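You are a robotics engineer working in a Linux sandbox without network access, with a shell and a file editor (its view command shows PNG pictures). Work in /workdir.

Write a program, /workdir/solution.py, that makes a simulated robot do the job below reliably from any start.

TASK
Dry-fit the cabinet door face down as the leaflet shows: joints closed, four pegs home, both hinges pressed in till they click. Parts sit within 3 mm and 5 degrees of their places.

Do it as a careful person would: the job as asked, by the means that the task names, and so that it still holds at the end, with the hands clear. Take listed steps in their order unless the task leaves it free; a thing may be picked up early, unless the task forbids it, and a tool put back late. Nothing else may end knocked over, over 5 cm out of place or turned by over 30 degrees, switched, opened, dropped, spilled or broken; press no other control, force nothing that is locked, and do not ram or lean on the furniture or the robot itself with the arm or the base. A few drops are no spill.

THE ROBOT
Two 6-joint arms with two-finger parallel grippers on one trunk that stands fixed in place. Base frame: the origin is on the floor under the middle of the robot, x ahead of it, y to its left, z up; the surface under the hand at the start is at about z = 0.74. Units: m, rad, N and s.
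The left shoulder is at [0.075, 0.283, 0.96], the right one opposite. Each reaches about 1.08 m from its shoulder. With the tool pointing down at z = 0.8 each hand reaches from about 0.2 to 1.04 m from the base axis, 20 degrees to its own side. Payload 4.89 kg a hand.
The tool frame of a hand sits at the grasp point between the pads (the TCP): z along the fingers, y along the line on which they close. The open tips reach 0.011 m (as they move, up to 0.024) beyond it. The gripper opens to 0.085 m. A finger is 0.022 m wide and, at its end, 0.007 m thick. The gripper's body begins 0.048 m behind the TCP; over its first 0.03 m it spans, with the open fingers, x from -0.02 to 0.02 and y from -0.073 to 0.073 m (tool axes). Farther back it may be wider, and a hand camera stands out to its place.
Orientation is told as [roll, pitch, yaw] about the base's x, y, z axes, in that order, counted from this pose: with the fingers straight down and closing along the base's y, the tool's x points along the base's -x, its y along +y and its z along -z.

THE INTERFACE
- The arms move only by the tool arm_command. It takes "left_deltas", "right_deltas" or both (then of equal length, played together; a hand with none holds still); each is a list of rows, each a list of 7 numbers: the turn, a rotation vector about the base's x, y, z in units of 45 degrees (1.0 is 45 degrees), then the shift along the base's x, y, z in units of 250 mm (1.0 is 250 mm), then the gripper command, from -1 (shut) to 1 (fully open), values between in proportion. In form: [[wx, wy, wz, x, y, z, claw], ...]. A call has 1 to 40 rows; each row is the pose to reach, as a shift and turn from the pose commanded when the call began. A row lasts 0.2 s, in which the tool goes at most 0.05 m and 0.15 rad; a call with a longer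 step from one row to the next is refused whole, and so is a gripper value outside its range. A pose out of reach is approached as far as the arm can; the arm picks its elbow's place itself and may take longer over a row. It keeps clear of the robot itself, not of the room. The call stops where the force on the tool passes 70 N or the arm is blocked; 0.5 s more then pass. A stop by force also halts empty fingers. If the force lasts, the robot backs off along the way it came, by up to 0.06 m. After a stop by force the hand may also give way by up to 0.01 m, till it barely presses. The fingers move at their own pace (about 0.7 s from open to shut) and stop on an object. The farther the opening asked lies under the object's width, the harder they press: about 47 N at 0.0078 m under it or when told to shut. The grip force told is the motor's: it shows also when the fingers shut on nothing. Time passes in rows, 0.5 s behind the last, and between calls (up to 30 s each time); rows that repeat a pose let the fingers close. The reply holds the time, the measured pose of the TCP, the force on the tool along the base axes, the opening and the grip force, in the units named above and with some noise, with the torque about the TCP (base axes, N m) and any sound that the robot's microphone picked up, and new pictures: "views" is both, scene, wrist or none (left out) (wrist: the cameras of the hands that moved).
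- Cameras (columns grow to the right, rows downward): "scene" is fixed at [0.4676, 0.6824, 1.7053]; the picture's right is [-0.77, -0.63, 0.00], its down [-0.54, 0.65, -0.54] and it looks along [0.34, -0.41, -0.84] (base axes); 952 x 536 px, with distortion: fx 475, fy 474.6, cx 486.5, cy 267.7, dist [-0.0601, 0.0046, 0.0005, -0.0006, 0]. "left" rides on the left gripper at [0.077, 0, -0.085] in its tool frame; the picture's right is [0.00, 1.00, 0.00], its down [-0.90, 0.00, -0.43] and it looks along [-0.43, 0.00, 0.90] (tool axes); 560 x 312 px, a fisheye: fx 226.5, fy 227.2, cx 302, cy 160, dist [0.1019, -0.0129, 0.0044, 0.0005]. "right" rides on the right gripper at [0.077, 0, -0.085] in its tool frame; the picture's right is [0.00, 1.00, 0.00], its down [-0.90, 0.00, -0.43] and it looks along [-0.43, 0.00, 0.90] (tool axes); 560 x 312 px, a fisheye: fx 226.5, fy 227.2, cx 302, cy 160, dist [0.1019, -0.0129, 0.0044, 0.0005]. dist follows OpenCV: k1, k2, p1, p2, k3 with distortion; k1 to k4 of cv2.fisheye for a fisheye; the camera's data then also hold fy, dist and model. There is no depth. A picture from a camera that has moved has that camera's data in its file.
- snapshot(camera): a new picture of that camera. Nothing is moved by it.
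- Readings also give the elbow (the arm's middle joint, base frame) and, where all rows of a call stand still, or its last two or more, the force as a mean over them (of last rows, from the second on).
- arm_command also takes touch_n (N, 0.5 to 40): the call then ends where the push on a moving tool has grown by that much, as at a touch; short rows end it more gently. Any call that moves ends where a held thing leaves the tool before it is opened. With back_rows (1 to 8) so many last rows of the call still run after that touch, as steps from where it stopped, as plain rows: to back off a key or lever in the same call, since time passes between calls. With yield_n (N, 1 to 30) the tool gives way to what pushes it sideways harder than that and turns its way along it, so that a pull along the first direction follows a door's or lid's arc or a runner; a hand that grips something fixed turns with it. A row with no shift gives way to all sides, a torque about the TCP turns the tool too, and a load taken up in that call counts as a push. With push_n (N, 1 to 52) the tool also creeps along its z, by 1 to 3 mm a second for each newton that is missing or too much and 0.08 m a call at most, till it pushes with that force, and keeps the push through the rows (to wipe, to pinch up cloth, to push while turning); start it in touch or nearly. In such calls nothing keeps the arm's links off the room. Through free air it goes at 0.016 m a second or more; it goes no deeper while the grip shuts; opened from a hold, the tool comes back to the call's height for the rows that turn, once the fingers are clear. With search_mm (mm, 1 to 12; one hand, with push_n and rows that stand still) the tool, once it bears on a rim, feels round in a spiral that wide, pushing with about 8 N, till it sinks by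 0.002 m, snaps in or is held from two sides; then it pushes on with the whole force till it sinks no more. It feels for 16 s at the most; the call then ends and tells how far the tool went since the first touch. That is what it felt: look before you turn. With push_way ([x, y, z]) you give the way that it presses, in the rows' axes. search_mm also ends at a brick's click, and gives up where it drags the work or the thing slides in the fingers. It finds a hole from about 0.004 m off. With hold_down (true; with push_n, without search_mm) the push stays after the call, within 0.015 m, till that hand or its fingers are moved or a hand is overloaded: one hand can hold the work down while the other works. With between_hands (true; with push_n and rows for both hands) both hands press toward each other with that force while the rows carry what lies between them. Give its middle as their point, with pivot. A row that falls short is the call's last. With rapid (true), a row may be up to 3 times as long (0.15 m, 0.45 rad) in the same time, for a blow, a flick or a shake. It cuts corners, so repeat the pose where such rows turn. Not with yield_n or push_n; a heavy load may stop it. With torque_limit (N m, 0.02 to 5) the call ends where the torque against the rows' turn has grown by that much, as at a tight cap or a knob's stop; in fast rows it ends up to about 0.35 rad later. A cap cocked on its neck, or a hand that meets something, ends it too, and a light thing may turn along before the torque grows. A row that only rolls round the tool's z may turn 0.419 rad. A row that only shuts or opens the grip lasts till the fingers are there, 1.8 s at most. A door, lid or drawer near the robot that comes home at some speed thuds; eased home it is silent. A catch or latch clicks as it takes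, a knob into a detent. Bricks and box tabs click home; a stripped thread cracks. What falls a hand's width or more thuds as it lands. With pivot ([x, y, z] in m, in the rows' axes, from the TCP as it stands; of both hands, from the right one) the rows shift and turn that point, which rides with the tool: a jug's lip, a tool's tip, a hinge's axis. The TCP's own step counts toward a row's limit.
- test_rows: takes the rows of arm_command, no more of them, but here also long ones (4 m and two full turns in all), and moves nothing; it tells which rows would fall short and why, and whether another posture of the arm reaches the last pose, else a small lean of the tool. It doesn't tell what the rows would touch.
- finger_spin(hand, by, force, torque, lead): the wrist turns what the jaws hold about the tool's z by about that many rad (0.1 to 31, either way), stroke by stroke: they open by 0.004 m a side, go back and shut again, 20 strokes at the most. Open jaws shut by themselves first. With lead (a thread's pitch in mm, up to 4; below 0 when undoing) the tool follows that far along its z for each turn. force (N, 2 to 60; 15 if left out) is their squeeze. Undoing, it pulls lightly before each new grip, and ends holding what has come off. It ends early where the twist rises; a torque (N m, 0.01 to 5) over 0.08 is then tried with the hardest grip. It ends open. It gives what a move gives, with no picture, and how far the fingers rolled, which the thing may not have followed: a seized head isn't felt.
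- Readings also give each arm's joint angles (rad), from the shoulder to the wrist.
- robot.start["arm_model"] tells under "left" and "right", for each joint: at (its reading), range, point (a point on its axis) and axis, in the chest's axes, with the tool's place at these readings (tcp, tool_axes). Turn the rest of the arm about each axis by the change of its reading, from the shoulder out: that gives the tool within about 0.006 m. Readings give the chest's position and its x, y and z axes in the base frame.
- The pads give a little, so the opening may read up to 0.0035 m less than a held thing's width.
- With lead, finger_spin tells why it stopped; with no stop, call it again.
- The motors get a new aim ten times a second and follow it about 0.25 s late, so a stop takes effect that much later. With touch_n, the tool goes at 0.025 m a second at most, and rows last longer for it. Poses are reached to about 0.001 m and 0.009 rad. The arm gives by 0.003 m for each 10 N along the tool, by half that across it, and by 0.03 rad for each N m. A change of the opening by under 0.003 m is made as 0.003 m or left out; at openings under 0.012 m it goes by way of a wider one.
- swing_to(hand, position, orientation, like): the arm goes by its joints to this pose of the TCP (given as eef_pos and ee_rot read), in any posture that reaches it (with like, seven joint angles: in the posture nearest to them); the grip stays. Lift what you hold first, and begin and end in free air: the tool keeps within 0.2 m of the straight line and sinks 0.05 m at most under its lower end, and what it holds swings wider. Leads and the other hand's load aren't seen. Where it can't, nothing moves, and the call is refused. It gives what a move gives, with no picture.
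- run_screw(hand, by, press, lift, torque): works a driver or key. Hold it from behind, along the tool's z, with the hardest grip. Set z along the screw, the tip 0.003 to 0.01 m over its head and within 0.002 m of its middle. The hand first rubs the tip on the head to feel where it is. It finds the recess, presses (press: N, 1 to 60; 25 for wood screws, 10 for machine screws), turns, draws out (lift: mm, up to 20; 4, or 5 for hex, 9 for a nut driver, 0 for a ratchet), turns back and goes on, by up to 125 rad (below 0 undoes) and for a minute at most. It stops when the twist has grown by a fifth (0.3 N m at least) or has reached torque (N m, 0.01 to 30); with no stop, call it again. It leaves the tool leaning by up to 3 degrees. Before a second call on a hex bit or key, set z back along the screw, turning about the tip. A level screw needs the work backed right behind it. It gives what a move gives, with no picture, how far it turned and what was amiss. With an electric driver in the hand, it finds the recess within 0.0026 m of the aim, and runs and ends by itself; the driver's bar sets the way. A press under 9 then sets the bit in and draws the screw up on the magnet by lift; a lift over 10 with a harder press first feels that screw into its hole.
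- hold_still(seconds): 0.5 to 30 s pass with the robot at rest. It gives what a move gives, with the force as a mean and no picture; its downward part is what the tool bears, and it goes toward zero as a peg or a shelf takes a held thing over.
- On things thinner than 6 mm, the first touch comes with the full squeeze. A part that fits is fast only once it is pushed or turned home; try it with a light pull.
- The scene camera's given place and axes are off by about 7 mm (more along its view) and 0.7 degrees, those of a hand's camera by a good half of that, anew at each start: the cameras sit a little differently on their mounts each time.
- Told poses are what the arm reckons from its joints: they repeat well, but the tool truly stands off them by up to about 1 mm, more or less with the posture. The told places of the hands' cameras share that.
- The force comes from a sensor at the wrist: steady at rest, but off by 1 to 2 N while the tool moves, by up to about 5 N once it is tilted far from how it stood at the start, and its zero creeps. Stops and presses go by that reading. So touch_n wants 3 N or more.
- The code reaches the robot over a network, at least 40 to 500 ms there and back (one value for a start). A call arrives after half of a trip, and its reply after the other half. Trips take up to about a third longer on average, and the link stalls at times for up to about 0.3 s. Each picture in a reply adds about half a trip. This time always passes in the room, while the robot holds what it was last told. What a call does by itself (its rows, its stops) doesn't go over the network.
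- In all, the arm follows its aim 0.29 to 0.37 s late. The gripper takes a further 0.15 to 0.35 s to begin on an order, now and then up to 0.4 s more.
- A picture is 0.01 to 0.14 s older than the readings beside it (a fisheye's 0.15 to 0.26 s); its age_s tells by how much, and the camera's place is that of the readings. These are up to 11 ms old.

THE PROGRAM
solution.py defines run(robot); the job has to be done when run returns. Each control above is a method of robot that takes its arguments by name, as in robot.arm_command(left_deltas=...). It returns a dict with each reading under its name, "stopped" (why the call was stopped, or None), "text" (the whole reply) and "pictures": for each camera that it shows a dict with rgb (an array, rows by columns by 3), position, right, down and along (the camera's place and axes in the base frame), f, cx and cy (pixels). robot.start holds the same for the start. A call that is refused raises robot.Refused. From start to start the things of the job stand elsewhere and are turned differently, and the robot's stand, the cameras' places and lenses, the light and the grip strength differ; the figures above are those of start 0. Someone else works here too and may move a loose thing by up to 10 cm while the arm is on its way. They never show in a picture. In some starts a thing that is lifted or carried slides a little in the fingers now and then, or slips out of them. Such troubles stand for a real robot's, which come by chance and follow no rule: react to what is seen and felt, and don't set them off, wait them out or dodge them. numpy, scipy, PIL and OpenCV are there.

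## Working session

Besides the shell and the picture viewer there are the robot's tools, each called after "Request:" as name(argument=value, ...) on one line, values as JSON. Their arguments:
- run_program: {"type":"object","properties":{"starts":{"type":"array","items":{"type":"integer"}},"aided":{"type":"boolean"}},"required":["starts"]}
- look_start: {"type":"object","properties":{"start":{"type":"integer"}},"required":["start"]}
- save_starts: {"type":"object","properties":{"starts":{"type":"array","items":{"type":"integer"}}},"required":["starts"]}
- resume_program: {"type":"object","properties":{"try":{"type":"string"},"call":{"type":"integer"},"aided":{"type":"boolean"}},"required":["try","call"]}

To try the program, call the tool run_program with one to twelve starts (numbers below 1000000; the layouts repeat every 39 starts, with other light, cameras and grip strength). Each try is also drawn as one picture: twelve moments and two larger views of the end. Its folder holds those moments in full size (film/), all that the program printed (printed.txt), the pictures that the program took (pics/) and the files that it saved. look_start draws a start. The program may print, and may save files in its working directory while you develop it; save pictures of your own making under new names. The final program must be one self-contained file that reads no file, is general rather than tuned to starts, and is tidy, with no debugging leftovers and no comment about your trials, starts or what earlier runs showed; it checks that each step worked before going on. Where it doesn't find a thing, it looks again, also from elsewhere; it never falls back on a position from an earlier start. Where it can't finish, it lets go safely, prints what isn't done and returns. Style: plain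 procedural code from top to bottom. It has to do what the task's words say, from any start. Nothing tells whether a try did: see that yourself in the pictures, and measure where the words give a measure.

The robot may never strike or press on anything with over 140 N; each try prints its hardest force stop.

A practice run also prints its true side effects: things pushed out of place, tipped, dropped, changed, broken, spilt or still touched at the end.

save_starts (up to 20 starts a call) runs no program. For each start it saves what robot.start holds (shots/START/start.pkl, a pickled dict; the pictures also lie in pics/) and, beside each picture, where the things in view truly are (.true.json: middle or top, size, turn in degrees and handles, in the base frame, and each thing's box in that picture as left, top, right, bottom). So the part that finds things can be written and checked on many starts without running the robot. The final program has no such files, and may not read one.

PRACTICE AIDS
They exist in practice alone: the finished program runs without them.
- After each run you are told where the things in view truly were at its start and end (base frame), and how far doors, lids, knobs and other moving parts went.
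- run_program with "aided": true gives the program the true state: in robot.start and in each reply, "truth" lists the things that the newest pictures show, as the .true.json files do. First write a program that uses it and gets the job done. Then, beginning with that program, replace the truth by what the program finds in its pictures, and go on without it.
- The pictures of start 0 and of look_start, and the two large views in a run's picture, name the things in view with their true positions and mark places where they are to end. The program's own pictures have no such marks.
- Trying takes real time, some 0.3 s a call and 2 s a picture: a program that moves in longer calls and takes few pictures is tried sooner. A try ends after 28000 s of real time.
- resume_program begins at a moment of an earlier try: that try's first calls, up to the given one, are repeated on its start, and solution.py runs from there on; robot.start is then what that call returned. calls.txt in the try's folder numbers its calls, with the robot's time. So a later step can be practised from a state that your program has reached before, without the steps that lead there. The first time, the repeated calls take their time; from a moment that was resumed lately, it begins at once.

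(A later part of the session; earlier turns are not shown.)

Request:
run_program(starts=[167,168,169,170,171,172,173,174,175,176,177,178])

```text
start 167: the program ran to its end; ended at 1740 s after 846 calls; force stops 0; side effects: none; picture: runs/016_start167/film.png
truly, at the start (base frame, m): plain stile middle [0.775, -0.255, 0.758], turned 0.0 degrees; grooved rail middle [0.784, -0.021, 0.758], turned -13.0 degrees; grooved rail middle [0.735, -0.17, 0.758], turned 90.0 degrees; beadboard plank middle [0.711, 0.28, 0.755], turned 105.0 degrees; beadboard plank middle [0.735, 0.43, 0.755], turned 0.0 degrees; beadboard plank middle [0.715, 0.518, 0.755], turned -179.0 degrees; walnut peg middle [0.9, -0.07, 0.769], turned -90.0 degrees; walnut peg middle [0.9, -0.11, 0.769], turned -90.0 degrees; walnut peg middle [0.9, -0.15, 0.769], turned -90.0 degrees; walnut peg middle [0.9, -0.19, 0.769], turned -90.0 degrees; cup hinge middle [0.932, 0.473, 0.758], turned 88.0 degrees; cup hinge middle [0.811, 0.29, 0.761], turned -133.0 degrees; door parts board middle [0.775, 0.13, 0.751], turned -90.0 degrees; hinge stile middle [0.9, 0.13, 0.758], turned -90.0 degrees; cabinet door leaflet middle [1.067, 0.133, 0.873], turned -89.0 degrees
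truly, at the end (base frame, m): plain stile middle [0.619, 0.074, 0.758], turned 99.0 degrees; grooved rail middle [0.739, -0.037, 0.758], turned 97.0 degrees; grooved rail middle [0.701, 0.21, 0.758], turned -83.0 degrees; beadboard plank middle [0.671, 0.081, 0.761], turned 99.0 degrees; beadboard plank middle [0.771, 0.093, 0.761], turned 99.0 degrees; beadboard plank middle [0.721, 0.087, 0.761], turned 99.0 degrees; walnut peg middle [0.827, -0.026, 0.772], turned -98.0 degrees; walnut peg middle [0.789, 0.221, 0.772], turned -67.0 degrees; walnut peg middle [0.613, 0.2, 0.772], turned -36.0 degrees; walnut peg middle [0.651, -0.048, 0.772], turned 84.0 degrees; cup hinge middle [0.933, 0.473, 0.758], turned 88.0 degrees; cup hinge middle [0.938, 0.066, 0.767], turned -96.0 degrees
Setback: the hinge is not in its hole
Setback: there is no way to move the hinge
Setback: there is no way to move the hinge
Setback: something lies where the hinge is to go
Setback: the hinge stile is not where it was
Setback: the hinge stile is not where it was
Setback: the hinge stile is not where it was
Setback: the hinge stile is not where it was
Not done: door, hinge

start 168: the program ran to its end; ended at 1207 s after 573 calls; force stops 0; side effects: none; picture: runs/016_start168/film.png
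truly, at the start (base frame, m): plain stile middle [0.714, -0.266, 0.758], turned 35.0 degrees; grooved rail middle [0.687, 0.043, 0.758], turned -25.0 degrees; grooved rail middle [0.735, -0.12, 0.758], turned 90.0 degrees; beadboard plank middle [0.726, 0.299, 0.755], turned 80.0 degrees; beadboard plank middle [0.942, 0.441, 0.755], turned -176.0 degrees; beadboard plank middle [0.785, 0.547, 0.755], turned 168.0 degrees; walnut peg middle [0.9, -0.02, 0.769], turned -90.0 degrees; walnut peg middle [0.9, -0.06, 0.769], turned -90.0 degrees; walnut peg middle [0.9, -0.1, 0.769], turned -90.0 degrees; walnut peg middle [0.9, -0.14, 0.769], turned -90.0 degrees; cup hinge middle [0.648, 0.327, 0.761], turned 104.0 degrees; cup hinge middle [0.835, 0.289, 0.763], turned 93.0 degrees; door parts board middle [0.775, 0.18, 0.751], turned -90.0 degrees; hinge stile middle [0.9, 0.18, 0.758], turned -90.0 degrees
truly, at the end (base frame, m): plain stile middle [0.698, 0.179, 0.758], turned 90.0 degrees; grooved rail middle [0.799, 0.055, 0.758], turned 90.0 degrees; grooved rail middle [0.799, 0.305, 0.758], turned -90.0 degrees; beadboard plank middle [0.75, 0.18, 0.761], turned -90.0 degrees; beadboard plank middle [0.85, 0.18, 0.761], turned -90.0 degrees; beadboard plank middle [0.8, 0.18, 0.761], turned 90.0 degrees; walnut peg middle [0.887, 0.056, 0.772], turned -105.0 degrees; walnut peg middle [0.886, 0.305, 0.772], turned -75.0 degrees; walnut peg middle [0.711, 0.304, 0.772], turned -45.0 degrees; walnut peg middle [0.712, 0.054, 0.772], turned -75.0 degrees; cup hinge middle [0.903, 0.25, 0.795], turned -90.0 degrees; cup hinge middle [0.903, 0.11, 0.795], turned -90.0 degrees

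start 169: the program ran to its end; ended at 1061 s after 584 calls; force stops 0; side effects: none; picture: runs/016_start169/film.png
truly, at the start (base frame, m): plain stile middle [0.825, -0.355, 0.758], turned 0.0 degrees; grooved rail middle [0.744, -0.219, 0.758], turned 65.0 degrees; grooved rail middle [0.727, -0.104, 0.758], turned 90.0 degrees; beadboard plank middle [0.767, 0.196, 0.755], turned 10.0 degrees; beadboard plank middle [0.785, 0.33, 0.755], turned 0.0 degrees; beadboard plank middle [0.814, 0.484, 0.754], turned 119.0 degrees; walnut peg middle [0.95, -0.17, 0.769], turned -90.0 degrees; walnut peg middle [0.95, -0.21, 0.769], turned -90.0 degrees; walnut peg middle [0.95, -0.25, 0.769], turned -90.0 degrees; walnut peg middle [0.95, -0.29, 0.769], turned -90.0 degrees; cup hinge middle [0.696, 0.04, 0.761], turned -151.0 degrees; cup hinge middle [0.947, 0.245, 0.761], turned 115.0 degrees; door parts board middle [0.825, 0.03, 0.751], turned -90.0 degrees
truly, at the end (base frame, m): plain stile middle [0.748, 0.03, 0.758], turned 90.0 degrees; grooved rail middle [0.849, 0.156, 0.758], turned -90.0 degrees; grooved rail middle [0.849, -0.094, 0.758], turned 90.0 degrees; beadboard plank middle [0.8, 0.031, 0.761], turned -90.0 degrees; beadboard plank middle [0.9, 0.031, 0.761], turned 90.0 degrees; beadboard plank middle [0.85, 0.03, 0.761], turned 90.0 degrees; walnut peg middle [0.937, 0.155, 0.772], turned -31.0 degrees; walnut peg middle [0.761, 0.155, 0.772], turned -60.0 degrees; walnut peg middle [0.937, -0.095, 0.772], turned -75.0 degrees; walnut peg middle [0.761, -0.095, 0.772], turned -75.0 degrees; cup hinge middle [0.953, -0.04, 0.795], turned -90.0 degrees; cup hinge middle [0.953, 0.1, 0.795], turned -90.0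 degrees; cabinet hinge middle [0.732, 0.842, 0.835], turned 179.0 degrees

start 170: the program ran to its end; ended at 1448 s after 786 calls; force stops 0; side effects: none; picture: runs/016_start170/film.png
truly, at the start (base frame, m): plain stile middle [0.887, -0.244, 0.758], turned -178.0 degrees; grooved rail middle [0.726, 0.039, 0.758], turned -98.0 degrees; grooved rail middle [0.735, -0.12, 0.758], turned 90.0 degrees; beadboard plank middle [0.743, 0.346, 0.755], turned 162.0 degrees; beadboard plank middle [0.735, 0.48, 0.755], turned 0.0 degrees; beadboard plank middle [0.719, 0.566, 0.755], turned -3.0 degrees; walnut peg middle [0.9, -0.02, 0.769], turned -90.0 degrees; walnut peg middle [0.9, -0.06, 0.769], turned -90.0 degrees; walnut peg middle [0.9, -0.1, 0.769], turned -90.0 degrees; walnut peg middle [0.9, -0.14, 0.769], turned -90.0 degrees; cup hinge middle [0.947, 0.49, 0.756], turned -125.0 degrees; cup hinge middle [0.905, 0.64, 0.756], turned 106.0 degrees; door parts board middle [0.775, 0.18, 0.751], turned -90.0 degrees; hinge stile middle [0.9, 0.18, 0.758], turned -90.0 degrees
truly, at the end (base frame, m): plain stile middle [0.699, 0.178, 0.758], turned 90.0 degrees; grooved rail middle [0.799, 0.054, 0.758], turned 90.0 degrees; grooved rail middle [0.8, 0.303, 0.758], turned -90.0 degrees; beadboard plank middle [0.75, 0.178, 0.761], turned -90.0 degrees; beadboard plank middle [0.85, 0.178, 0.761], turned 90.0 degrees; beadboard plank middle [0.8, 0.178, 0.761], turned -90.0 degrees; walnut peg middle [0.887, 0.054, 0.772], turned -105.0 degrees; walnut peg middle [0.887, 0.303, 0.772], turned -75.0 degrees; walnut peg middle [0.712, 0.303, 0.772], turned -45.0 degrees; walnut peg middle [0.712, 0.053, 0.772], turned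 -74.0 degrees; cup hinge middle [0.903, 0.248, 0.795], turned -90.0 degrees; cup hinge middle [0.903, 0.108, 0.795], turned -90.0 degrees
Setback: the left hand does not hold the rail
Setback: a part slipped out of the left hand
Setback: the left hand did not get where it was sent

start 171: the program ran to its end; ended at 1174 s after 551 calls; force stops 0; side effects: none; picture: runs/016_start171/film.png
truly, at the start (base frame, m): plain stile middle [0.866, -0.213, 0.758], turned -179.0 degrees; grooved rail middle [0.689, -0.04, 0.758], turned 89.0 degrees; grooved rail middle [0.735, -0.12, 0.758], turned 90.0 degrees; beadboard plank middle [0.651, 0.317, 0.755], turned 64.0 degrees; beadboard plank middle [0.785, 0.359, 0.755], turned -91.0 degrees; beadboard plank middle [0.759, 0.597, 0.755], turned 178.0 degrees; walnut peg middle [0.9, -0.02, 0.769], turned -90.0 degrees; walnut peg middle [0.9, -0.06, 0.769], turned -90.0 degrees; walnut peg middle [0.9, -0.1, 0.769], turned -90.0 degrees; walnut peg middle [0.9, -0.14, 0.769], turned -90.0 degrees; cup hinge middle [0.89, 0.461, 0.761], turned 115.0 degrees; cup hinge middle [0.909, 0.612, 0.757], turned -157.0 degrees; door parts board middle [0.775, 0.18, 0.751], turned -90.0 degrees; hinge stile middle [0.9, 0.18, 0.758], turned -90.0 degrees
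truly, at the end (base frame, m): plain stile middle [0.697, 0.18, 0.758], turned 90.0 degrees; grooved rail middle [0.798, 0.055, 0.758], turned 90.0 degrees; grooved rail middle [0.799, 0.305, 0.758], turned -90.0 degrees; beadboard plank middle [0.749, 0.18, 0.761], turned -90.0 degrees; beadboard plank middle [0.849, 0.18, 0.761], turned -90.0 degrees; beadboard plank middle [0.799, 0.18, 0.761], turned 90.0 degrees; walnut peg middle [0.886, 0.056, 0.772], turned -105.0 degrees; walnut peg middle [0.887, 0.306, 0.772], turned -75.0 degrees; walnut peg middle [0.711, 0.305, 0.772], turned -45.0 degrees; walnut peg middle [0.71, 0.055, 0.772], turned -75.0 degrees; cup hinge middle [0.902, 0.111, 0.795], turned -90.0 degrees; cup hinge middle [0.903, 0.251, 0.795], turned -90.0 degrees

start 172: the program ran to its end; ended at 955 s after 538 calls; force stops 0; side effects: none; picture: runs/016_start172/film.png
truly, at the start (base frame, m): plain stile middle [0.849, -0.258, 0.758], turned 0.0 degrees; grooved rail middle [0.681, -0.09, 0.758], turned -137.0 degrees; grooved rail middle [0.651, 0.134, 0.758], turned 173.0 degrees; beadboard plank middle [0.837, 0.394, 0.755], turned -1.0 degrees; beadboard plank middle [0.735, 0.48, 0.755], turned 0.0 degrees; beadboard plank middle [0.833, 0.608, 0.755], turned -32.0 degrees; walnut peg middle [0.9, -0.02, 0.769], turned -90.0 degrees; walnut peg middle [0.9, -0.06, 0.769], turned -90.0 degrees; walnut peg middle [0.9, -0.1, 0.769], turned -90.0 degrees; walnut peg middle [0.9, -0.14, 0.769], turned -90.0 degrees; cup hinge middle [0.883, 0.467, 0.761], turned -18.0 degrees; cup hinge middle [0.807, 0.311, 0.761], turned -163.0 degrees
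truly, at the end (base frame, m): plain stile middle [0.698, 0.179, 0.758], turned 90.0 degrees; grooved rail middle [0.799, 0.305, 0.758], turned -90.0 degrees; grooved rail middle [0.799, 0.054, 0.758], turned 90.0 degrees; beadboard plank middle [0.85, 0.179, 0.761], turned 90.0 degrees; beadboard plank middle [0.8, 0.179, 0.761], turned 90.0 degrees; beadboard plank middle [0.75, 0.179, 0.761], turned -90.0 degrees; walnut peg middle [0.887, 0.055, 0.772], turned -105.0 degrees; walnut peg middle [0.887, 0.304, 0.772], turned -75.0 degrees; walnut peg middle [0.711, 0.304, 0.772], turned -44.0 degrees; walnut peg middle [0.711, 0.054, 0.772], turned -74.0 degrees; cup hinge middle [0.903, 0.25, 0.795], turned -90.0 degrees; cup hinge middle [0.903, 0.11, 0.795], turned -90.0 degrees

start 173: the program ran to its end; ended at 1257 s after 675 calls; force stops 0; side effects: none; picture: runs/016_start173/film.png
truly, at the start (base frame, m): plain stile middle [0.882, -0.216, 0.758], turned 171.0 degrees; grooved rail middle [0.733, 0.027, 0.758], turned -5.0 degrees; grooved rail middle [0.735, -0.12, 0.758], turned 90.0 degrees; beadboard plank middle [0.703, 0.31, 0.755], turned -93.0 degrees; beadboard plank middle [0.735, 0.48, 0.755], turned 0.0 degrees; beadboard plank middle [0.759, 0.621, 0.755], turned -33.0 degrees; walnut peg middle [0.9, -0.02, 0.769], turned -90.0 degrees; walnut peg middle [0.9, -0.06, 0.769], turned -90.0 degrees; walnut peg middle [0.9, -0.1, 0.769], turned -90.0 degrees; walnut peg middle [0.9, -0.14, 0.769], turned -90.0 degrees; cup hinge middle [0.774, 0.384, 0.761], turned -34.0 degrees; cup hinge middle [0.884, 0.478, 0.761], turned -137.0 degrees; door parts board middle [0.775, 0.18, 0.751], turned -90.0 degrees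; hinge stile middle [0.9, 0.18, 0.758], turned -90.0 degrees
truly, at the end (base frame, m): plain stile middle [0.699, 0.18, 0.758], turned 90.0 degrees; grooved rail middle [0.799, 0.055, 0.758], turned 90.0 degrees; grooved rail middle [0.799, 0.305, 0.758], turned -90.0 degrees; beadboard plank middle [0.75, 0.181, 0.761], turned 90.0 degrees; beadboard plank middle [0.85, 0.18, 0.761], turned 90.0 degrees; beadboard plank middle [0.8, 0.18, 0.761], turned -90.0 degrees; walnut peg middle [0.887, 0.055, 0.772], turned -105.0 degrees; walnut peg middle [0.887, 0.305, 0.772], turned -75.0 degrees; walnut peg middle [0.712, 0.056, 0.772], turned 165.0 degrees; walnut peg middle [0.712, 0.305, 0.772], turned -61.0 degrees; cup hinge middle [0.903, 0.25, 0.795], turned -90.0 degrees; cup hinge middle [0.903, 0.11, 0.795], turned -90.0 degrees
Setback: a part slipped out of the right hand
Setback: a part slipped out of the left hand
Setback: a part slipped out of the left hand

start 174: the program ran to its end; ended at 1311 s after 708 calls; force stops 0; side effects: none; picture: runs/016_start174/film.png
truly, at the start (base frame, m): plain stile middle [0.741, -0.245, 0.758], turned 138.0 degrees; grooved rail middle [0.735, -0.085, 0.758], turned -90.0 degrees; grooved rail middle [0.719, 0.01, 0.758], turned -74.0 degrees; beadboard plank middle [0.766, 0.292, 0.755], turned 47.0 degrees; beadboard plank middle [0.735, 0.43, 0.755], turned 0.0 degrees; beadboard plank middle [0.735, 0.515, 0.755], turned 0.0 degrees; walnut peg middle [0.9, -0.07, 0.769], turned -90.0 degrees; walnut peg middle [0.9, -0.11, 0.769], turned -90.0 degrees; walnut peg middle [0.9, -0.15, 0.769], turned -90.0 degrees; walnut peg middle [0.9, -0.19, 0.769], turned -90.0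 degrees; cup hinge middle [0.787, 0.127, 0.761], turned -142.0 degrees; cup hinge middle [0.907, 0.524, 0.761], turned 78.0 degrees; door parts board middle [0.775, 0.13, 0.751], turned -90.0 degrees; hinge stile middle [0.9, 0.13, 0.758], turned -90.0 degrees
truly, at the end (base frame, m): plain stile middle [0.698, 0.129, 0.758], turned 90.0 degrees; grooved rail middle [0.799, 0.254, 0.758], turned -90.0 degrees; grooved rail middle [0.799, 0.004, 0.758], turned 90.0 degrees; beadboard plank middle [0.75, 0.129, 0.761], turned -90.0 degrees; beadboard plank middle [0.85, 0.129, 0.761], turned 90.0 degrees; beadboard plank middle [0.8, 0.13, 0.761], turned -90.0 degrees; walnut peg middle [0.887, 0.004, 0.772], turned -59.0 degrees; walnut peg middle [0.887, 0.253, 0.772], turned -90.0 degrees; walnut peg middle [0.711, 0.254, 0.772], turned -46.0 degrees; walnut peg middle [0.711, 0.004, 0.772], turned 89.0 degrees; cup hinge middle [0.903, 0.059, 0.795], turned -90.0 degrees; cup hinge middle [0.903, 0.199, 0.795], turned -90.0 degrees
Setback: a part slipped out of the left hand
Setback: a part slipped out of the left hand

start 175: the program ran to its end; ended at 1573 s after 692 calls; force stops 0; side effects: none; picture: runs/016_start175/film.png
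truly, at the start (base frame, m): plain stile middle [0.775, -0.305, 0.758], turned 0.0 degrees; grooved rail middle [0.737, -0.049, 0.758], turned 126.0 degrees; grooved rail middle [0.735, -0.22, 0.758], turned 90.0 degrees; beadboard plank middle [0.649, 0.216, 0.755], turned -65.0 degrees; beadboard plank middle [0.771, 0.397, 0.755], turned -1.0 degrees; beadboard plank middle [0.714, 0.495, 0.755], turned -164.0 degrees; walnut peg middle [0.9, -0.12, 0.769], turned -90.0 degrees; walnut peg middle [0.9, -0.16, 0.769], turned -90.0 degrees; walnut peg middle [0.9, -0.2, 0.769], turned -90.0 degrees; walnut peg middle [0.9, -0.24, 0.769], turned -90.0 degrees; cup hinge middle [0.835, 0.286, 0.761], turned 90.0 degrees; cup hinge middle [0.814, 0.186, 0.761], turned -40.0 degrees; door parts board middle [0.775, 0.08, 0.751], turned -90.0 degrees
truly, at the end (base frame, m): plain stile middle [0.786, -0.306, 0.758], turned -2.0 degrees; grooved rail middle [0.82, -0.046, 0.758], turned 88.0 degrees; grooved rail middle [0.828, 0.203, 0.758], turned -92.0 degrees; beadboard plank middle [0.686, 0.622, 0.746], turned -180.0 degrees; beadboard plank middle [0.875, 0.077, 0.761], turned 88.0 degrees; beadboard plank middle [0.723, 0.08, 0.755], turned -92.0 degrees; walnut peg middle [0.918, -0.125, 0.769], turned -92.0 degrees; walnut peg middle [0.916, -0.165, 0.769], turned -92.0 degrees; walnut peg middle [0.915, -0.205, 0.769], turned -92.0 degrees; walnut peg middle [0.913, -0.245, 0.769], turned -92.0 degrees; cup hinge middle [0.867, 0.283, 0.761], turned 89.0 degrees; cup hinge middle [0.719, 0.319, 0.761], turned 88.0 degrees
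Setback: the plank does not enter its joint
Setback: the plank is not where it was
Setback: the joint of the plank does not close
Setback: the joint of the plank does not close
Setback: the joint of the plank does not close
Setback: the joint of the plank does not close
Setback: the joint of the plank does not close
Setback: the joint of the plank does not close
Not done: plank, plain stile, door, peg, hinge

start 176: the program ran to its end; ended at 1120 s after 566 calls; force stops 0; side effects: none; picture: runs/016_start176/film.png
truly, at the start (base frame, m): plain stile middle [0.775, -0.205, 0.758], turned 0.0 degrees; grooved rail middle [0.743, 0.006, 0.758], turned 129.0 degrees; grooved rail middle [0.735, -0.12, 0.758], turned 90.0 degrees; beadboard plank middle [0.636, 0.325, 0.755], turned -71.0 degrees; beadboard plank middle [0.735, 0.48, 0.755], turned 0.0 degrees; beadboard plank middle [0.705, 0.63, 0.754], turned 142.0 degrees; walnut peg middle [0.9, -0.02, 0.769], turned -90.0 degrees; walnut peg middle [0.9, -0.06, 0.769], turned -90.0 degrees; walnut peg middle [0.9, -0.1, 0.769], turned -90.0 degrees; walnut peg middle [0.9, -0.14, 0.769], turned -90.0 degrees; cup hinge middle [0.795, 0.391, 0.761], turned -155.0 degrees; cup hinge middle [0.964, 0.58, 0.756], turned 170.0 degrees; door parts board middle [0.775, 0.18, 0.751], turned -90.0 degrees
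truly, at the end (base frame, m): plain stile middle [0.698, 0.179, 0.758], turned 90.0 degrees; grooved rail middle [0.799, 0.054, 0.758], turned 90.0 degrees; grooved rail middle [0.799, 0.304, 0.758], turned -90.0 degrees; beadboard plank middle [0.75, 0.179, 0.761], turned -90.0 degrees; beadboard plank middle [0.85, 0.18, 0.761], turned 90.0 degrees; beadboard plank middle [0.8, 0.179, 0.761], turned 90.0 degrees; walnut peg middle [0.886, 0.055, 0.772], turned -105.0 degrees; walnut peg middle [0.886, 0.305, 0.772], turned -76.0 degrees; walnut peg middle [0.711, 0.304, 0.772], turned -45.0 degrees; walnut peg middle [0.711, 0.054, 0.772], turned -74.0 degrees; cup hinge middle [0.903, 0.11, 0.795], turned -90.0 degrees; cup hinge middle [0.903, 0.25, 0.795], turned -90.0 degrees
Setback: a part slipped out of the left hand

start 177: the program ran to its end; ended at 1223 s after 677 calls; force stops 0; side effects: none; picture: runs/016_start177/film.png
truly, at the start (base frame, m): plain stile middle [0.777, -0.319, 0.756], turned 180.0 degrees; grooved rail middle [0.787, -0.046, 0.758], turned 177.0 degrees; grooved rail middle [0.649, 0.091, 0.758], turned 8.0 degrees; beadboard plank middle [0.735, 0.345, 0.755], turned 0.0 degrees; beadboard plank middle [0.735, 0.43, 0.755], turned 0.0 degrees; beadboard plank middle [0.794, 0.579, 0.754], turned 16.0 degrees; walnut peg middle [0.9, -0.07, 0.769], turned -90.0 degrees; walnut peg middle [0.9, -0.11, 0.769], turned -90.0 degrees; walnut peg middle [0.9, -0.15, 0.769], turned -90.0 degrees; walnut peg middle [0.9, -0.19, 0.769], turned -90.0 degrees; cup hinge middle [0.905, 0.326, 0.761], turned -31.0 degrees; cup hinge middle [0.94, 0.526, 0.756], turned -116.0 degrees; door parts board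 middle [0.775, 0.13, 0.751], turned -90.0 degrees; hinge stile middle [0.9, 0.13, 0.758], turned -90.0 degrees; cabinet door leaflet middle [1.067, 0.132, 0.873], turned -90.0 degrees
truly, at the end (base frame, m): plain stile middle [0.698, 0.13, 0.758], turned 90.0 degrees; grooved rail middle [0.799, 0.005, 0.758], turned 90.0 degrees; grooved rail middle [0.799, 0.255, 0.758], turned -90.0 degrees; beadboard plank middle [0.85, 0.13, 0.761], turned 90.0 degrees; beadboard plank middle [0.8, 0.129, 0.761], turned 90.0 degrees; beadboard plank middle [0.75, 0.129, 0.761], turned 90.0 degrees; walnut peg middle [0.887, 0.004, 0.772], turned -60.0 degrees; walnut peg middle [0.887, 0.254, 0.772], turned -92.0 degrees; walnut peg middle [0.711, 0.255, 0.772], turned -45.0 degrees; walnut peg middle [0.711, 0.005, 0.772], turned -75.0 degrees; cup hinge middle [0.903, 0.059, 0.795], turned -90.0 degrees; cup hinge middle [0.903, 0.199, 0.795], turned -90.0 degrees
Setback: the plank does not enter its joint

start 178: the program ran to its end; ended at 1150 s after 607 calls; force stops 0; side effects: none; picture: runs/016_start178/film.png
truly, at the start (base frame, m): plain stile middle [0.936, -0.261, 0.758], turned 178.0 degrees; grooved rail middle [0.718, 0.003, 0.758], turned 151.0 degrees; grooved rail middle [0.768, -0.18, 0.758], turned -95.0 degrees; beadboard plank middle [0.735, 0.345, 0.755], turned 0.0 degrees; beadboard plank middle [0.738, 0.44, 0.755], turned 176.0 degrees; beadboard plank middle [0.909, 0.553, 0.755], turned -17.0 degrees; walnut peg middle [0.9, -0.07, 0.769], turned -90.0 degrees; walnut peg middle [0.9, -0.11, 0.769], turned -90.0 degrees; walnut peg middle [0.9, -0.15, 0.769], turned -90.0 degrees; walnut peg middle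 [0.9, -0.19, 0.769], turned -90.0 degrees; cup hinge middle [0.743, 0.243, 0.761], turned 7.0 degrees; cup hinge middle [0.804, 0.265, 0.761], turned -85.0 degrees; door parts board middle [0.775, 0.13, 0.751], turned -90.0 degrees; hinge stile middle [0.9, 0.13, 0.758], turned -90.0 degrees
truly, at the end (base frame, m): plain stile middle [0.698, 0.129, 0.758], turned 90.0 degrees; grooved rail middle [0.799, 0.005, 0.758], turned 90.0 degrees; grooved rail middle [0.798, 0.255, 0.758], turned -90.0 degrees; beadboard plank middle [0.849, 0.13, 0.761], turned 90.0 degrees; beadboard plank middle [0.799, 0.129, 0.761], turned -90.0 degrees; beadboard plank middle [0.749, 0.13, 0.761], turned -90.0 degrees; walnut peg middle [0.886, 0.255, 0.772], turned -76.0 degrees; walnut peg middle [0.887, 0.005, 0.772], turned -60.0 degrees; walnut peg middle [0.711, 0.253, 0.772], turned -45.0 degrees; walnut peg middle [0.711, 0.003, 0.772], turned -75.0 degrees; cup hinge middle [0.903, 0.061, 0.795], turned -90.0 degrees; cup hinge middle [0.903, 0.201, 0.795], turned -90.0 degrees
Setback: a finger met something beside the rail
```

```bash
cd /workdir; grep -n "^##" runs/016_start167/trace.txt | awk '/step hinge/{f=1} f' | cut -c1-210 | grep -v "line up\|remeasure\|press " | head -70
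```

```text
1:## [0 0s] ==== step hinge stile cpu 0
22:## [37 59s] calibrated right [0.9    0.1289 0.768 ] ((0.9404584928020288), 1577) [ 0.0011 -0.0007  0.0001]
29:## [48 82s] calibrated left [0.9    0.1294 0.768 ] ((0.9805850713781645), 1661) [ 0.0004 -0.0039  0.0017]
30:## [48 82s] leaflet [-0.  4. -0.] 0.00deg
31:## [48 82s] candidates plain stile [(1.0), (0.52), (0.48), (0.41)]
32:## [48 82s] found 1.0 plain stile [ 0.775  -0.2562  0.768 ] yaw 89.9 lean 0.0
33:## [48 82s] candidates rail [(1.0), (0.99), (0.48), (0.44), (0.38)]
34:## [48 82s] found 1.0 rail [ 0.7843 -0.0221  0.768 ] yaw 166.8 lean 0.0
35:## [48 82s] found 0.99 rail [ 0.735  -0.1711  0.768 ] yaw -90.0 lean 0.0
36:## [48 82s] candidates plank [(1.0), (1.0), (0.99), (0.7), (0.28), (0.21)]
37:## [48 82s] found 1.0 plank [0.7117 0.2796 0.761 ] yaw 15.3 lean 0.0
38:## [48 82s] found 1.0 plank [0.7362 0.4296 0.761 ] yaw 90.0 lean 0.0
39:## [48 82s] found 0.99 plank [0.7159 0.5177 0.761 ] yaw 91.0 lean 0.0
40:## [48 82s] candidates hinge [(0.99), (0.99), (0.97), (0.57), (0.48), (0.35), (0.27)]
41:## [48 82s] found 0.99 hinge [0.8118 0.2905 0.761 ] yaw -42.9 lean 104.0
42:## [48 82s] found 0.97 hinge [0.9318 0.4737 0.7592] yaw 178.1 lean 108.5
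43:## [48 82s] candidates peg [(0.81), (0.78), (0.76), (0.73), (0.48), (0.38), (0.32)]
44:## [48 82s] found 0.81 peg [ 0.8998 -0.1915  0.769 ] yaw -0.0 lean 0.0
45:## [48 82s] found 0.78 peg [ 0.8997 -0.1516  0.769 ] yaw 0.1 lean 0.0
46:## [48 82s] found 0.76 peg [ 0.9    -0.1114  0.769 ] yaw 0.0 lean 0.0
47:## [48 82s] found 0.73 peg [ 0.9004 -0.0714  0.769 ] yaw -0.1 lean 0.0
48:## [48 82s] ==== step hinge stile cpu 55
49:## [48 82s] ==== step rail cpu 55
50:## [48 82s] take rail [ 0.7843 -0.0221  0.768 ] yaw 166.8 lean 0.0 right cost 0.5 tool [ 0.784 -0.022  0.774] [  -0.   -0. -103.] -> [0.757 0.004 0.774] [-0. -0.  0.] True
54:## [53 123s] confirm rail 0.98 rail [ 0.7842 -0.0223  0.768 ] yaw 166.8 lean 0.0 moved [-0.1 -0.2  0. ] -0.02deg
55:## [53 123s] groove 0.15922878872113846
68:## [66 151s] confirm rail 0.99 rail [0.7567 0.0054 0.768 ] yaw -89.8 lean 0.0 moved [-0.4  1.2 -0. ] 0.17deg
69:## [66 151s] groove 0.4236526387051958
80:## [74 166s] slid rail 0 0 in by 9.9 F [-0.4  0.4  1.3]
82:## [75 171s] slid on, left -0.4 F [-3.   0.3 -0.1]
85:## [77 174s] ==== step rail cpu 57
90:## [81 178s] gap rail [[0.1, 0.1], [0.1, -0.1]] door [0.4 0.6 0. ] 0.00deg
91:## [81 178s] take plank [0.7117 0.2796 0.761 ] yaw 15.3 lean 0.0 left cost 0.7 tool [0.712 0.28  0.772] [  0.  -0. 105.] -> [0.686 0.621 0.763] [  0.   0. 180.] True
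94:## [85 187s] confirm plank 0.86 plank [0.7116 0.2799 0.761 ] yaw 15.3 lean 0.0 moved [-0.1  0.3  0. ] -0.04deg
103:## [93 204s] take hinge [0.8118 0.2905 0.761 ] yaw -42.9 lean 104.0 left cost 0.6 tool [0.81  0.293 0.78 ] [ -0.   0. -43.] -> [0.884 0.365 0.78 ] [ 0.  0. 30.] True
108:## [100 223s] confirm hinge 0.83 hinge [0.8121 0.29   0.761 ] yaw -42.9 lean 104.0 moved [ 0.3 -0.6  0. ] -0.02deg
117:## [109 240s] take rail [ 0.735  -0.1711  0.768 ] yaw -90.0 lean 0.0 left cost 2.2 tool [ 0.728 -0.171  0.777] [  0.  20. 180.] -> [0.765 0.255 0.777] [-0. 20.  0.] True
121:## [114 250s] confirm rail 0.99 rail [ 0.7351 -0.1709  0.768 ] yaw -90.0 lean 0.0 moved [0.1 0.3 0. ] 0.06deg
122:## [114 250s] groove 0.38169989801968446
135:## [127 275s] confirm rail 0.99 rail [0.7565 0.2554 0.768 ] yaw 90.0 lean 0.0 moved [-0.8  0.6 -0. ] -0.10deg
136:## [127 275s] groove 0.4302898529814305
149:## [136 291s] slid rail 0 0 in by 9.7 F [ 0.5 -0.3  0.4]
151:## [137 296s] slid on, left 0.3 F [ 0.  -0.2  0.3]
154:## [139 299s] ==== step rail cpu 71
159:## [143 303s] gap rail [[0.2, 0.2], [0.0, 0.4]] door [0.8 0.4 0. ] -0.09deg
160:## [143 303s] ==== step plank cpu 72
161:## [143 303s] take plank [0.7362 0.4296 0.761 ] yaw -90.0 lean 0.0 left cost 0.6 tool [0.736 0.43  0.772] [ 0. -0.  0.] -> [0.661 0.13  0.772] [ 0.  0. 90.] True
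164:## [147 308s] confirm plank 0.95 plank [0.7357 0.4299 0.761 ] yaw -90.0 lean 0.0 moved [-0.6  0.3  0. ] -0.01deg
177:## [159 331s] confirm plank 0.98 plank [0.6612 0.129  0.761 ] yaw 0.2 lean 0.0 moved [ 0.4 -0.9  0. ] 0.21deg
178:## [159 331s] rail ends apart 250.2 [array([-190.9, -125.5,   -0. ]), array([-191.1,  124.7,    0. ])]
187:## [166 349s] slid plank 0 0 in by 10.0 F [-0.4 -0.7  0.5]
190:## [168 359s] slid on, left 18.2 F [-0.3  0.7  1.1]
197:## [174 374s] pushed plank left [ 0.2  0.2 -0.1] -0.18deg F [-0.6  0.4  0.8]
199:## [175 376s] ==== step plank cpu 74
204:## [179 380s] gap plank [[0.0, -0.3], [-0.4, -0.4]] door [0.4 0.2 0. ] -0.04deg
205:## [179 380s] take plank [0.7159 0.5177 0.761 ] yaw 91.0 lean 0.0 left cost 0.7 tool [0.716 0.518 0.772] [  -0.    0. -179.] -> [0.66  0.13  0.772] [ 0.  0. 90.] True
209:## [184 389s] confirm plank 0.96 plank [0.7161 0.5178 0.761 ] yaw 91.0 lean 0.0 moved [0.2 0.  0. ] 0.01deg
222:## [196 413s] confirm plank 0.95 plank [0.661  0.1295 0.761 ] yaw 0.3 lean 0.0 moved [0.6 0.  0. ] 0.23deg
223:## [196 413s] rail ends apart 250.2 [array([-190.3, -124.9,   -0. ]), array([-190.6,  125.4,   -0. ])]
234:## [204 431s] slid plank 0 0 in by 9.6 F [-0.3 -0.3 -0.1]
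236:## [205 437s] slid on, left 18.1 F [-0.5  0.7  1.2]
243:## [211 452s] pushed plank left [ 0.3 -0.4  0.2] -0.07deg F [-0.2  0.6  0.6]
245:## [212 454s] ==== step plank cpu 77
250:## [216 458s] gap plank [[-0.1, 0.0], [-0.7, -0.7]] door [0.9 0.  0. ] -0.02deg
251:## [216 458s] take plank [0.6861 0.6213 0.752 ] yaw 90.0 lean 0.0 left cost 0.8 tool [0.686 0.621 0.763] [  0.   0. 180.] -> [0.661 0.129 0.772] [ 0.  0. 90.] True
255:## [221 468s] confirm plank 0.99 plank [0.6866 0.6217 0.752 ] yaw 90.0 lean 0.0 moved [0.5 0.4 0. ] -0.04deg
268:## [233 492s] confirm plank 0.95 plank [0.6611 0.1299 0.761 ] yaw -0.0 lean 0.0 moved [0.2 0.6 0. ] -0.07deg
269:## [233 492s] rail ends apart 250.0 [array([-191. , -124.4,   -0. ]), array([-191.1,  125.7,   -0. ])]
283:## [243 512s] slid plank 0 0 in by 9.9 F [-0.5  0.2 -0.7]
285:## [244 515s] slid on, left 17.7 F [-0.7  0.6  0.1]
```

```bash
cd /workdir; grep -n "^##" runs/016_start175/trace.txt | awk '/step plank/{f=1} f' | cut -c1-200 | grep -v "line up\|candidates\|found" | head -90
```

```text
160:## [143 339s] ==== step plank cpu 69
161:## [143 339s] take plank [0.7719 0.3963 0.761 ] yaw -91.2 lean 0.0 left cost 0.7 tool [0.772 0.396 0.772] [-0. -0. -1.] -> [0.661 0.08  0.772] [ 0.  0. 90.] True
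164:## [147 344s] confirm plank 0.99 plank [0.7718 0.3966 0.761 ] yaw -91.2 lean 0.0 moved [-0.1  0.2  0. ] -0.08deg
175:## [159 372s] remeasure rail 0.96 128 moved [0.3 0.3 0. ] -0.06deg
176:## [159 372s] remeasure rail 0.96 127 moved [-0.2 -0.6  0. ] 0.15deg
177:## [159 372s] confirm plank 0.91 plank [0.6612 0.0791 0.761 ] yaw -0.0 lean 0.0 moved [ 0.7 -0.5  0. ] 0.04deg
178:## [159 372s] rail ends apart 251.5 [array([-190.9,  125.3,    0. ]), array([-190.8, -126.2,   -0. ])]
192:## [171 394s] remeasure rail 0.96 127 moved [ 0.1 -0.1  0. ] -0.01deg
193:## [171 394s] remeasure rail 0.96 127 moved [-0.1  0.6  0. ] -0.12deg
194:## [171 394s] confirm plank 0.9 plank [0.661  0.0792 0.761 ] yaw 0.0 lean 0.0 moved [-0.2  0.  -0. ] 0.03deg
195:## [171 394s] rail ends apart 250.7 [array([-190.8,  125.3,    0. ]), array([-190.9, -125.4,   -0. ])]
209:## [181 418s] slid plank 0 0 in by 9.6 F [ 0.3 -1.  -0.8]
212:## [183 429s] slid on, left 18.1 F [ 0.3 -0.4  0.2]
219:## [189 446s] pushed plank left [0.2 0.5 0.5] 0.12deg F [ 0.4 -0.8  0.3]
221:## [190 448s] ==== step plank cpu 73
224:## [194 452s] remeasure hinge stile 0.99 254 moved [-0.1 -0.2  0. ] 0.03deg
225:## [194 452s] remeasure plank 0.98 48 moved [0.9 0.  0. ] 0.06deg
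226:## [194 452s] gap plank [[-0.3, -0.0], [-0.3, -0.3]] door [0.7 0.4 0. ] -0.02deg
227:## [194 452s] take plank [0.7151 0.4943 0.761 ] yaw -73.7 lean 0.0 left cost 0.8 tool [0.715 0.494 0.772] [ 0. -0. 16.] -> [0.66  0.079 0.772] [ 0.  0. 90.] True
230:## [198 459s] confirm plank 0.96 plank [0.7148 0.4946 0.761 ] yaw -73.8 lean 0.0 moved [-0.3  0.3  0. ] -0.07deg
241:## [210 486s] remeasure rail 0.96 119 moved [-0.  0.  0.] 0.15deg
242:## [210 486s] remeasure rail 0.96 119 moved [0.1 0.7 0. ] -0.60deg
243:## [210 486s] confirm plank 0.95 plank [0.6607 0.0782 0.761 ] yaw 0.1 lean 0.0 moved [ 0.2 -1.1  0. ] 0.14deg
244:## [210 486s] rail ends apart 248.8 [array([-190.6,  125.3,    0. ]), array([-190.8, -123.5,   -0. ])]
258:## [222 507s] remeasure rail 0.97 117 moved [0.2 0.  0. ] -0.00deg
259:## [222 507s] remeasure rail 0.96 119 moved [ 0.1 -0.7  0. ] 0.73deg
260:## [222 507s] confirm plank 0.91 plank [0.6608 0.0783 0.761 ] yaw 0.0 lean 0.0 moved [ 0.2  0.1 -0. ] -0.08deg
261:## [222 507s] rail ends apart 250.6 [array([-190.4,  125.3,    0. ]), array([-190.7, -125.3,   -0. ])]
278:## [235 534s] slid plank 0 0 in by 2.5 F [-1.   0.1  0.4]
290:## [243 546s] slid plank 0 -0.0005 in by 2.1 F [-2.1  0.7  0.7]
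301:## [250 558s] slid plank 0.0007 0 in by 2.1 F [-1.3 -0.1  0.3]
312:## [257 570s] slid plank -0.0007 0 in by 2.2 F [-2.3  0.3  0.9]
324:## [265 582s] slid plank 0 0.0006 in by 2.5 F [-2.6 -0.1  0.5]
336:## [273 595s] slid plank 0.0015 0 in by 1.8 F [-1.   0.2  0.7]
347:## [280 606s] slid plank -0.0015 0 in by 2.4 F [-2.   0.1  0.3]
350:## [282 611s] TROUBLE the plank does not enter its joint 
368:## [311 658s] follow door 0.34 [-21.2  -3.4   0. ] -1.84deg
382:## [311 658s] ==== step plank cpu 121
383:## [311 658s] take plank [0.6636 0.1309 0.761 ] yaw -1.3 lean 0.0 left cost 0.4 tool [0.664 0.131 0.772] [ 0. -0. 89.] -> [0.66  0.079 0.772] [ 0.  0. 90.] True
387:## [316 699s] confirm plank 0.88 plank [0.6627 0.1306 0.761 ] yaw -1.3 lean 0.0 moved [-0.9 -0.2  0. ] -0.04deg
398:## [328 724s] remeasure rail 0.61 120 moved [-1.2 -1.   0. ] -1.85deg
399:## [328 724s] remeasure rail 0.61 120 moved [-1.2 -1.   0. ] -1.86deg
400:## [328 724s] remeasure rail 0.55 130 moved [-5.2 -1.   0. ] -1.75deg
401:## [328 724s] remeasure rail 0.63 120 moved [-1.3 -1.3  0. ] -2.39deg
402:## [328 724s] remeasure rail 0.64 120 moved [-1.3 -1.2  0. ] -2.44deg
403:## [328 724s] remeasure rail 0.76 112 moved [13.9 -1.8  0. ] -2.45deg
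404:## [328 724s] confirm plank 0.91 plank [0.6604 0.0796 0.761 ] yaw -0.2 lean 0.0 moved [0.  0.2 0. ] -0.14deg
405:## [328 724s] rail ends apart 250.9 [array([-191.5,  127.2,    0. ]), array([-176.7, -123.2,   -0. ])]
419:## [338 750s] slid plank 0 0 in by 10.2 F [ 0.4 -0.1  0. ]
422:## [340 753s] slid on, left 85.8 F [0.3 0.4 0.1]
428:## [345 765s] pushed plank left [-81.1  -0.2  -0.3] 0.69deg F [0.7 0.1 1.3]
430:## [346 767s] ==== step plank cpu 124
433:## [350 772s] remeasure hinge stile 0.21 155 moved [ 0.5 -2.7 -0. ] -0.15deg
434:## [350 772s] remeasure hinge stile 0.26 207 moved [ 6.4 -3.6  0. ] 0.57deg
435:## [350 772s] remeasure hinge stile 0.92 203 moved [23.3 -5.1  0. ] -2.13deg
436:## [350 772s] remeasure plank 0.45 146 moved [ 2.5 -0.4  0. ] -2.15deg
437:## [350 772s] remeasure plank 0.45 146 moved [ 2.5 -0.4  0. ] -2.16deg
438:## [350 772s] remeasure plank 0.45 146 moved [ 2.5 -0.4  0. ] -2.14deg
439:## [350 772s] TROUBLE the plank is not where it was 
467:## [377 816s] ==== step plank cpu 160
471:## [382 858s] remeasure hinge stile 0.92 226 moved [-0.6 -0.   0. ] -0.06deg
472:## [382 858s] remeasure plank 0.64 93 moved [ 2.5 -0.2 -0. ] -2.25deg
473:## [382 858s] remeasure plank 0.64 93 moved [ 2.5 -0.2  0. ] -2.25deg
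474:## [382 858s] remeasure plank 0.64 93 moved [ 2.5 -0.3 -0. ] -2.25deg
475:## [382 858s] gap plank [[102.1, 102.0], [4.0, 4.0]] door [23.5 -4.8  0. ] -2.21deg
479:## [385 866s] pushed plank left [-80.3   0.1   0.4] -0.23deg F [-0.4  0.1  1.2]
483:## [390 873s] remeasure hinge stile 0.91 228 moved [ 0.3 -0.2  0. ] -0.15deg
484:## [390 873s] remeasure plank 0.63 91 moved [ 2.1 -0.1 -0. ] -2.20deg
485:## [390 873s] remeasure plank 0.63 91 moved [ 2.1 -0.1 -0. ] -2.20deg
486:## [390 873s] remeasure plank 0.63 91 moved [ 2.1 -0.1 -0. ] -2.20deg
487:## [390 873s] gap plank [[101.7, 102.2], [4.4, 4.4]] door [23.7 -5.   0. ] -2.36deg
491:## [393 880s] pushed plank left [-80.2  -0.   -0.2] -0.23deg F [-0.7  0.4  1.3]
495:## [398 888s] remeasure hinge stile 0.92 228 moved [-0.2  0.   0. ] 0.14deg
496:## [398 888s] remeasure plank 0.62 92 moved [2.  0.2 0. ] -2.23deg
497:## [398 888s] remeasure plank 0.62 92 moved [2.  0.2 0. ] -2.23deg
498:## [398 888s] remeasure plank 0.62 92 moved [2.  0.2 0. ] -2.22deg
499:## [398 888s] gap plank [[101.8, 101.8], [3.8, 3.8]] door [23.5 -4.9  0. ] -2.22deg
503:## [401 896s] pushed plank left [-80.3   0.1   0.4] 0.23deg F [-0.7  0.7  1.4]
507:## [406 903s] remeasure hinge stile 0.91 225 moved [ 0.2 -0.1  0. ] -0.07deg
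508:## [406 903s] remeasure plank 0.65 91 moved [ 2.3 -0.4  0. ] -2.17deg
509:## [406 903s] remeasure plank 0.65 91 moved [ 2.3 -0.3 -0. ] -2.16deg
510:## [406 903s] remeasure plank 0.66 91 moved [ 2.3 -0.4  0. ] -2.17deg
511:## [406 903s] gap plank [[101.6, 102.0], [4.3, 4.3]] door [23.7 -5.   0. ] -2.29deg
512:## [406 903s] TROUBLE the joint of the plank does not close 
541:## [434 948s] ==== step plank cpu 196
545:## [439 990s] remeasure hinge stile 0.91 227 moved [-0.1  0.1  0. ] 0.03deg
546:## [439 990s] remeasure plank 0.61 92 moved [-0.1  0.3 -0. ] -0.09deg
547:## [439 990s] remeasure plank 0.61 92 moved [-0.1  0.3 -0. ] -0.09deg
548:## [439 990s] remeasure plank 0.62 92 moved [-0.1  0.3 -0. ] -0.09deg
549:## [439 990s] gap plank [[101.8, 101.8], [4.0, 4.0]] door [23.6 -4.9  0. ] -2.26deg
```

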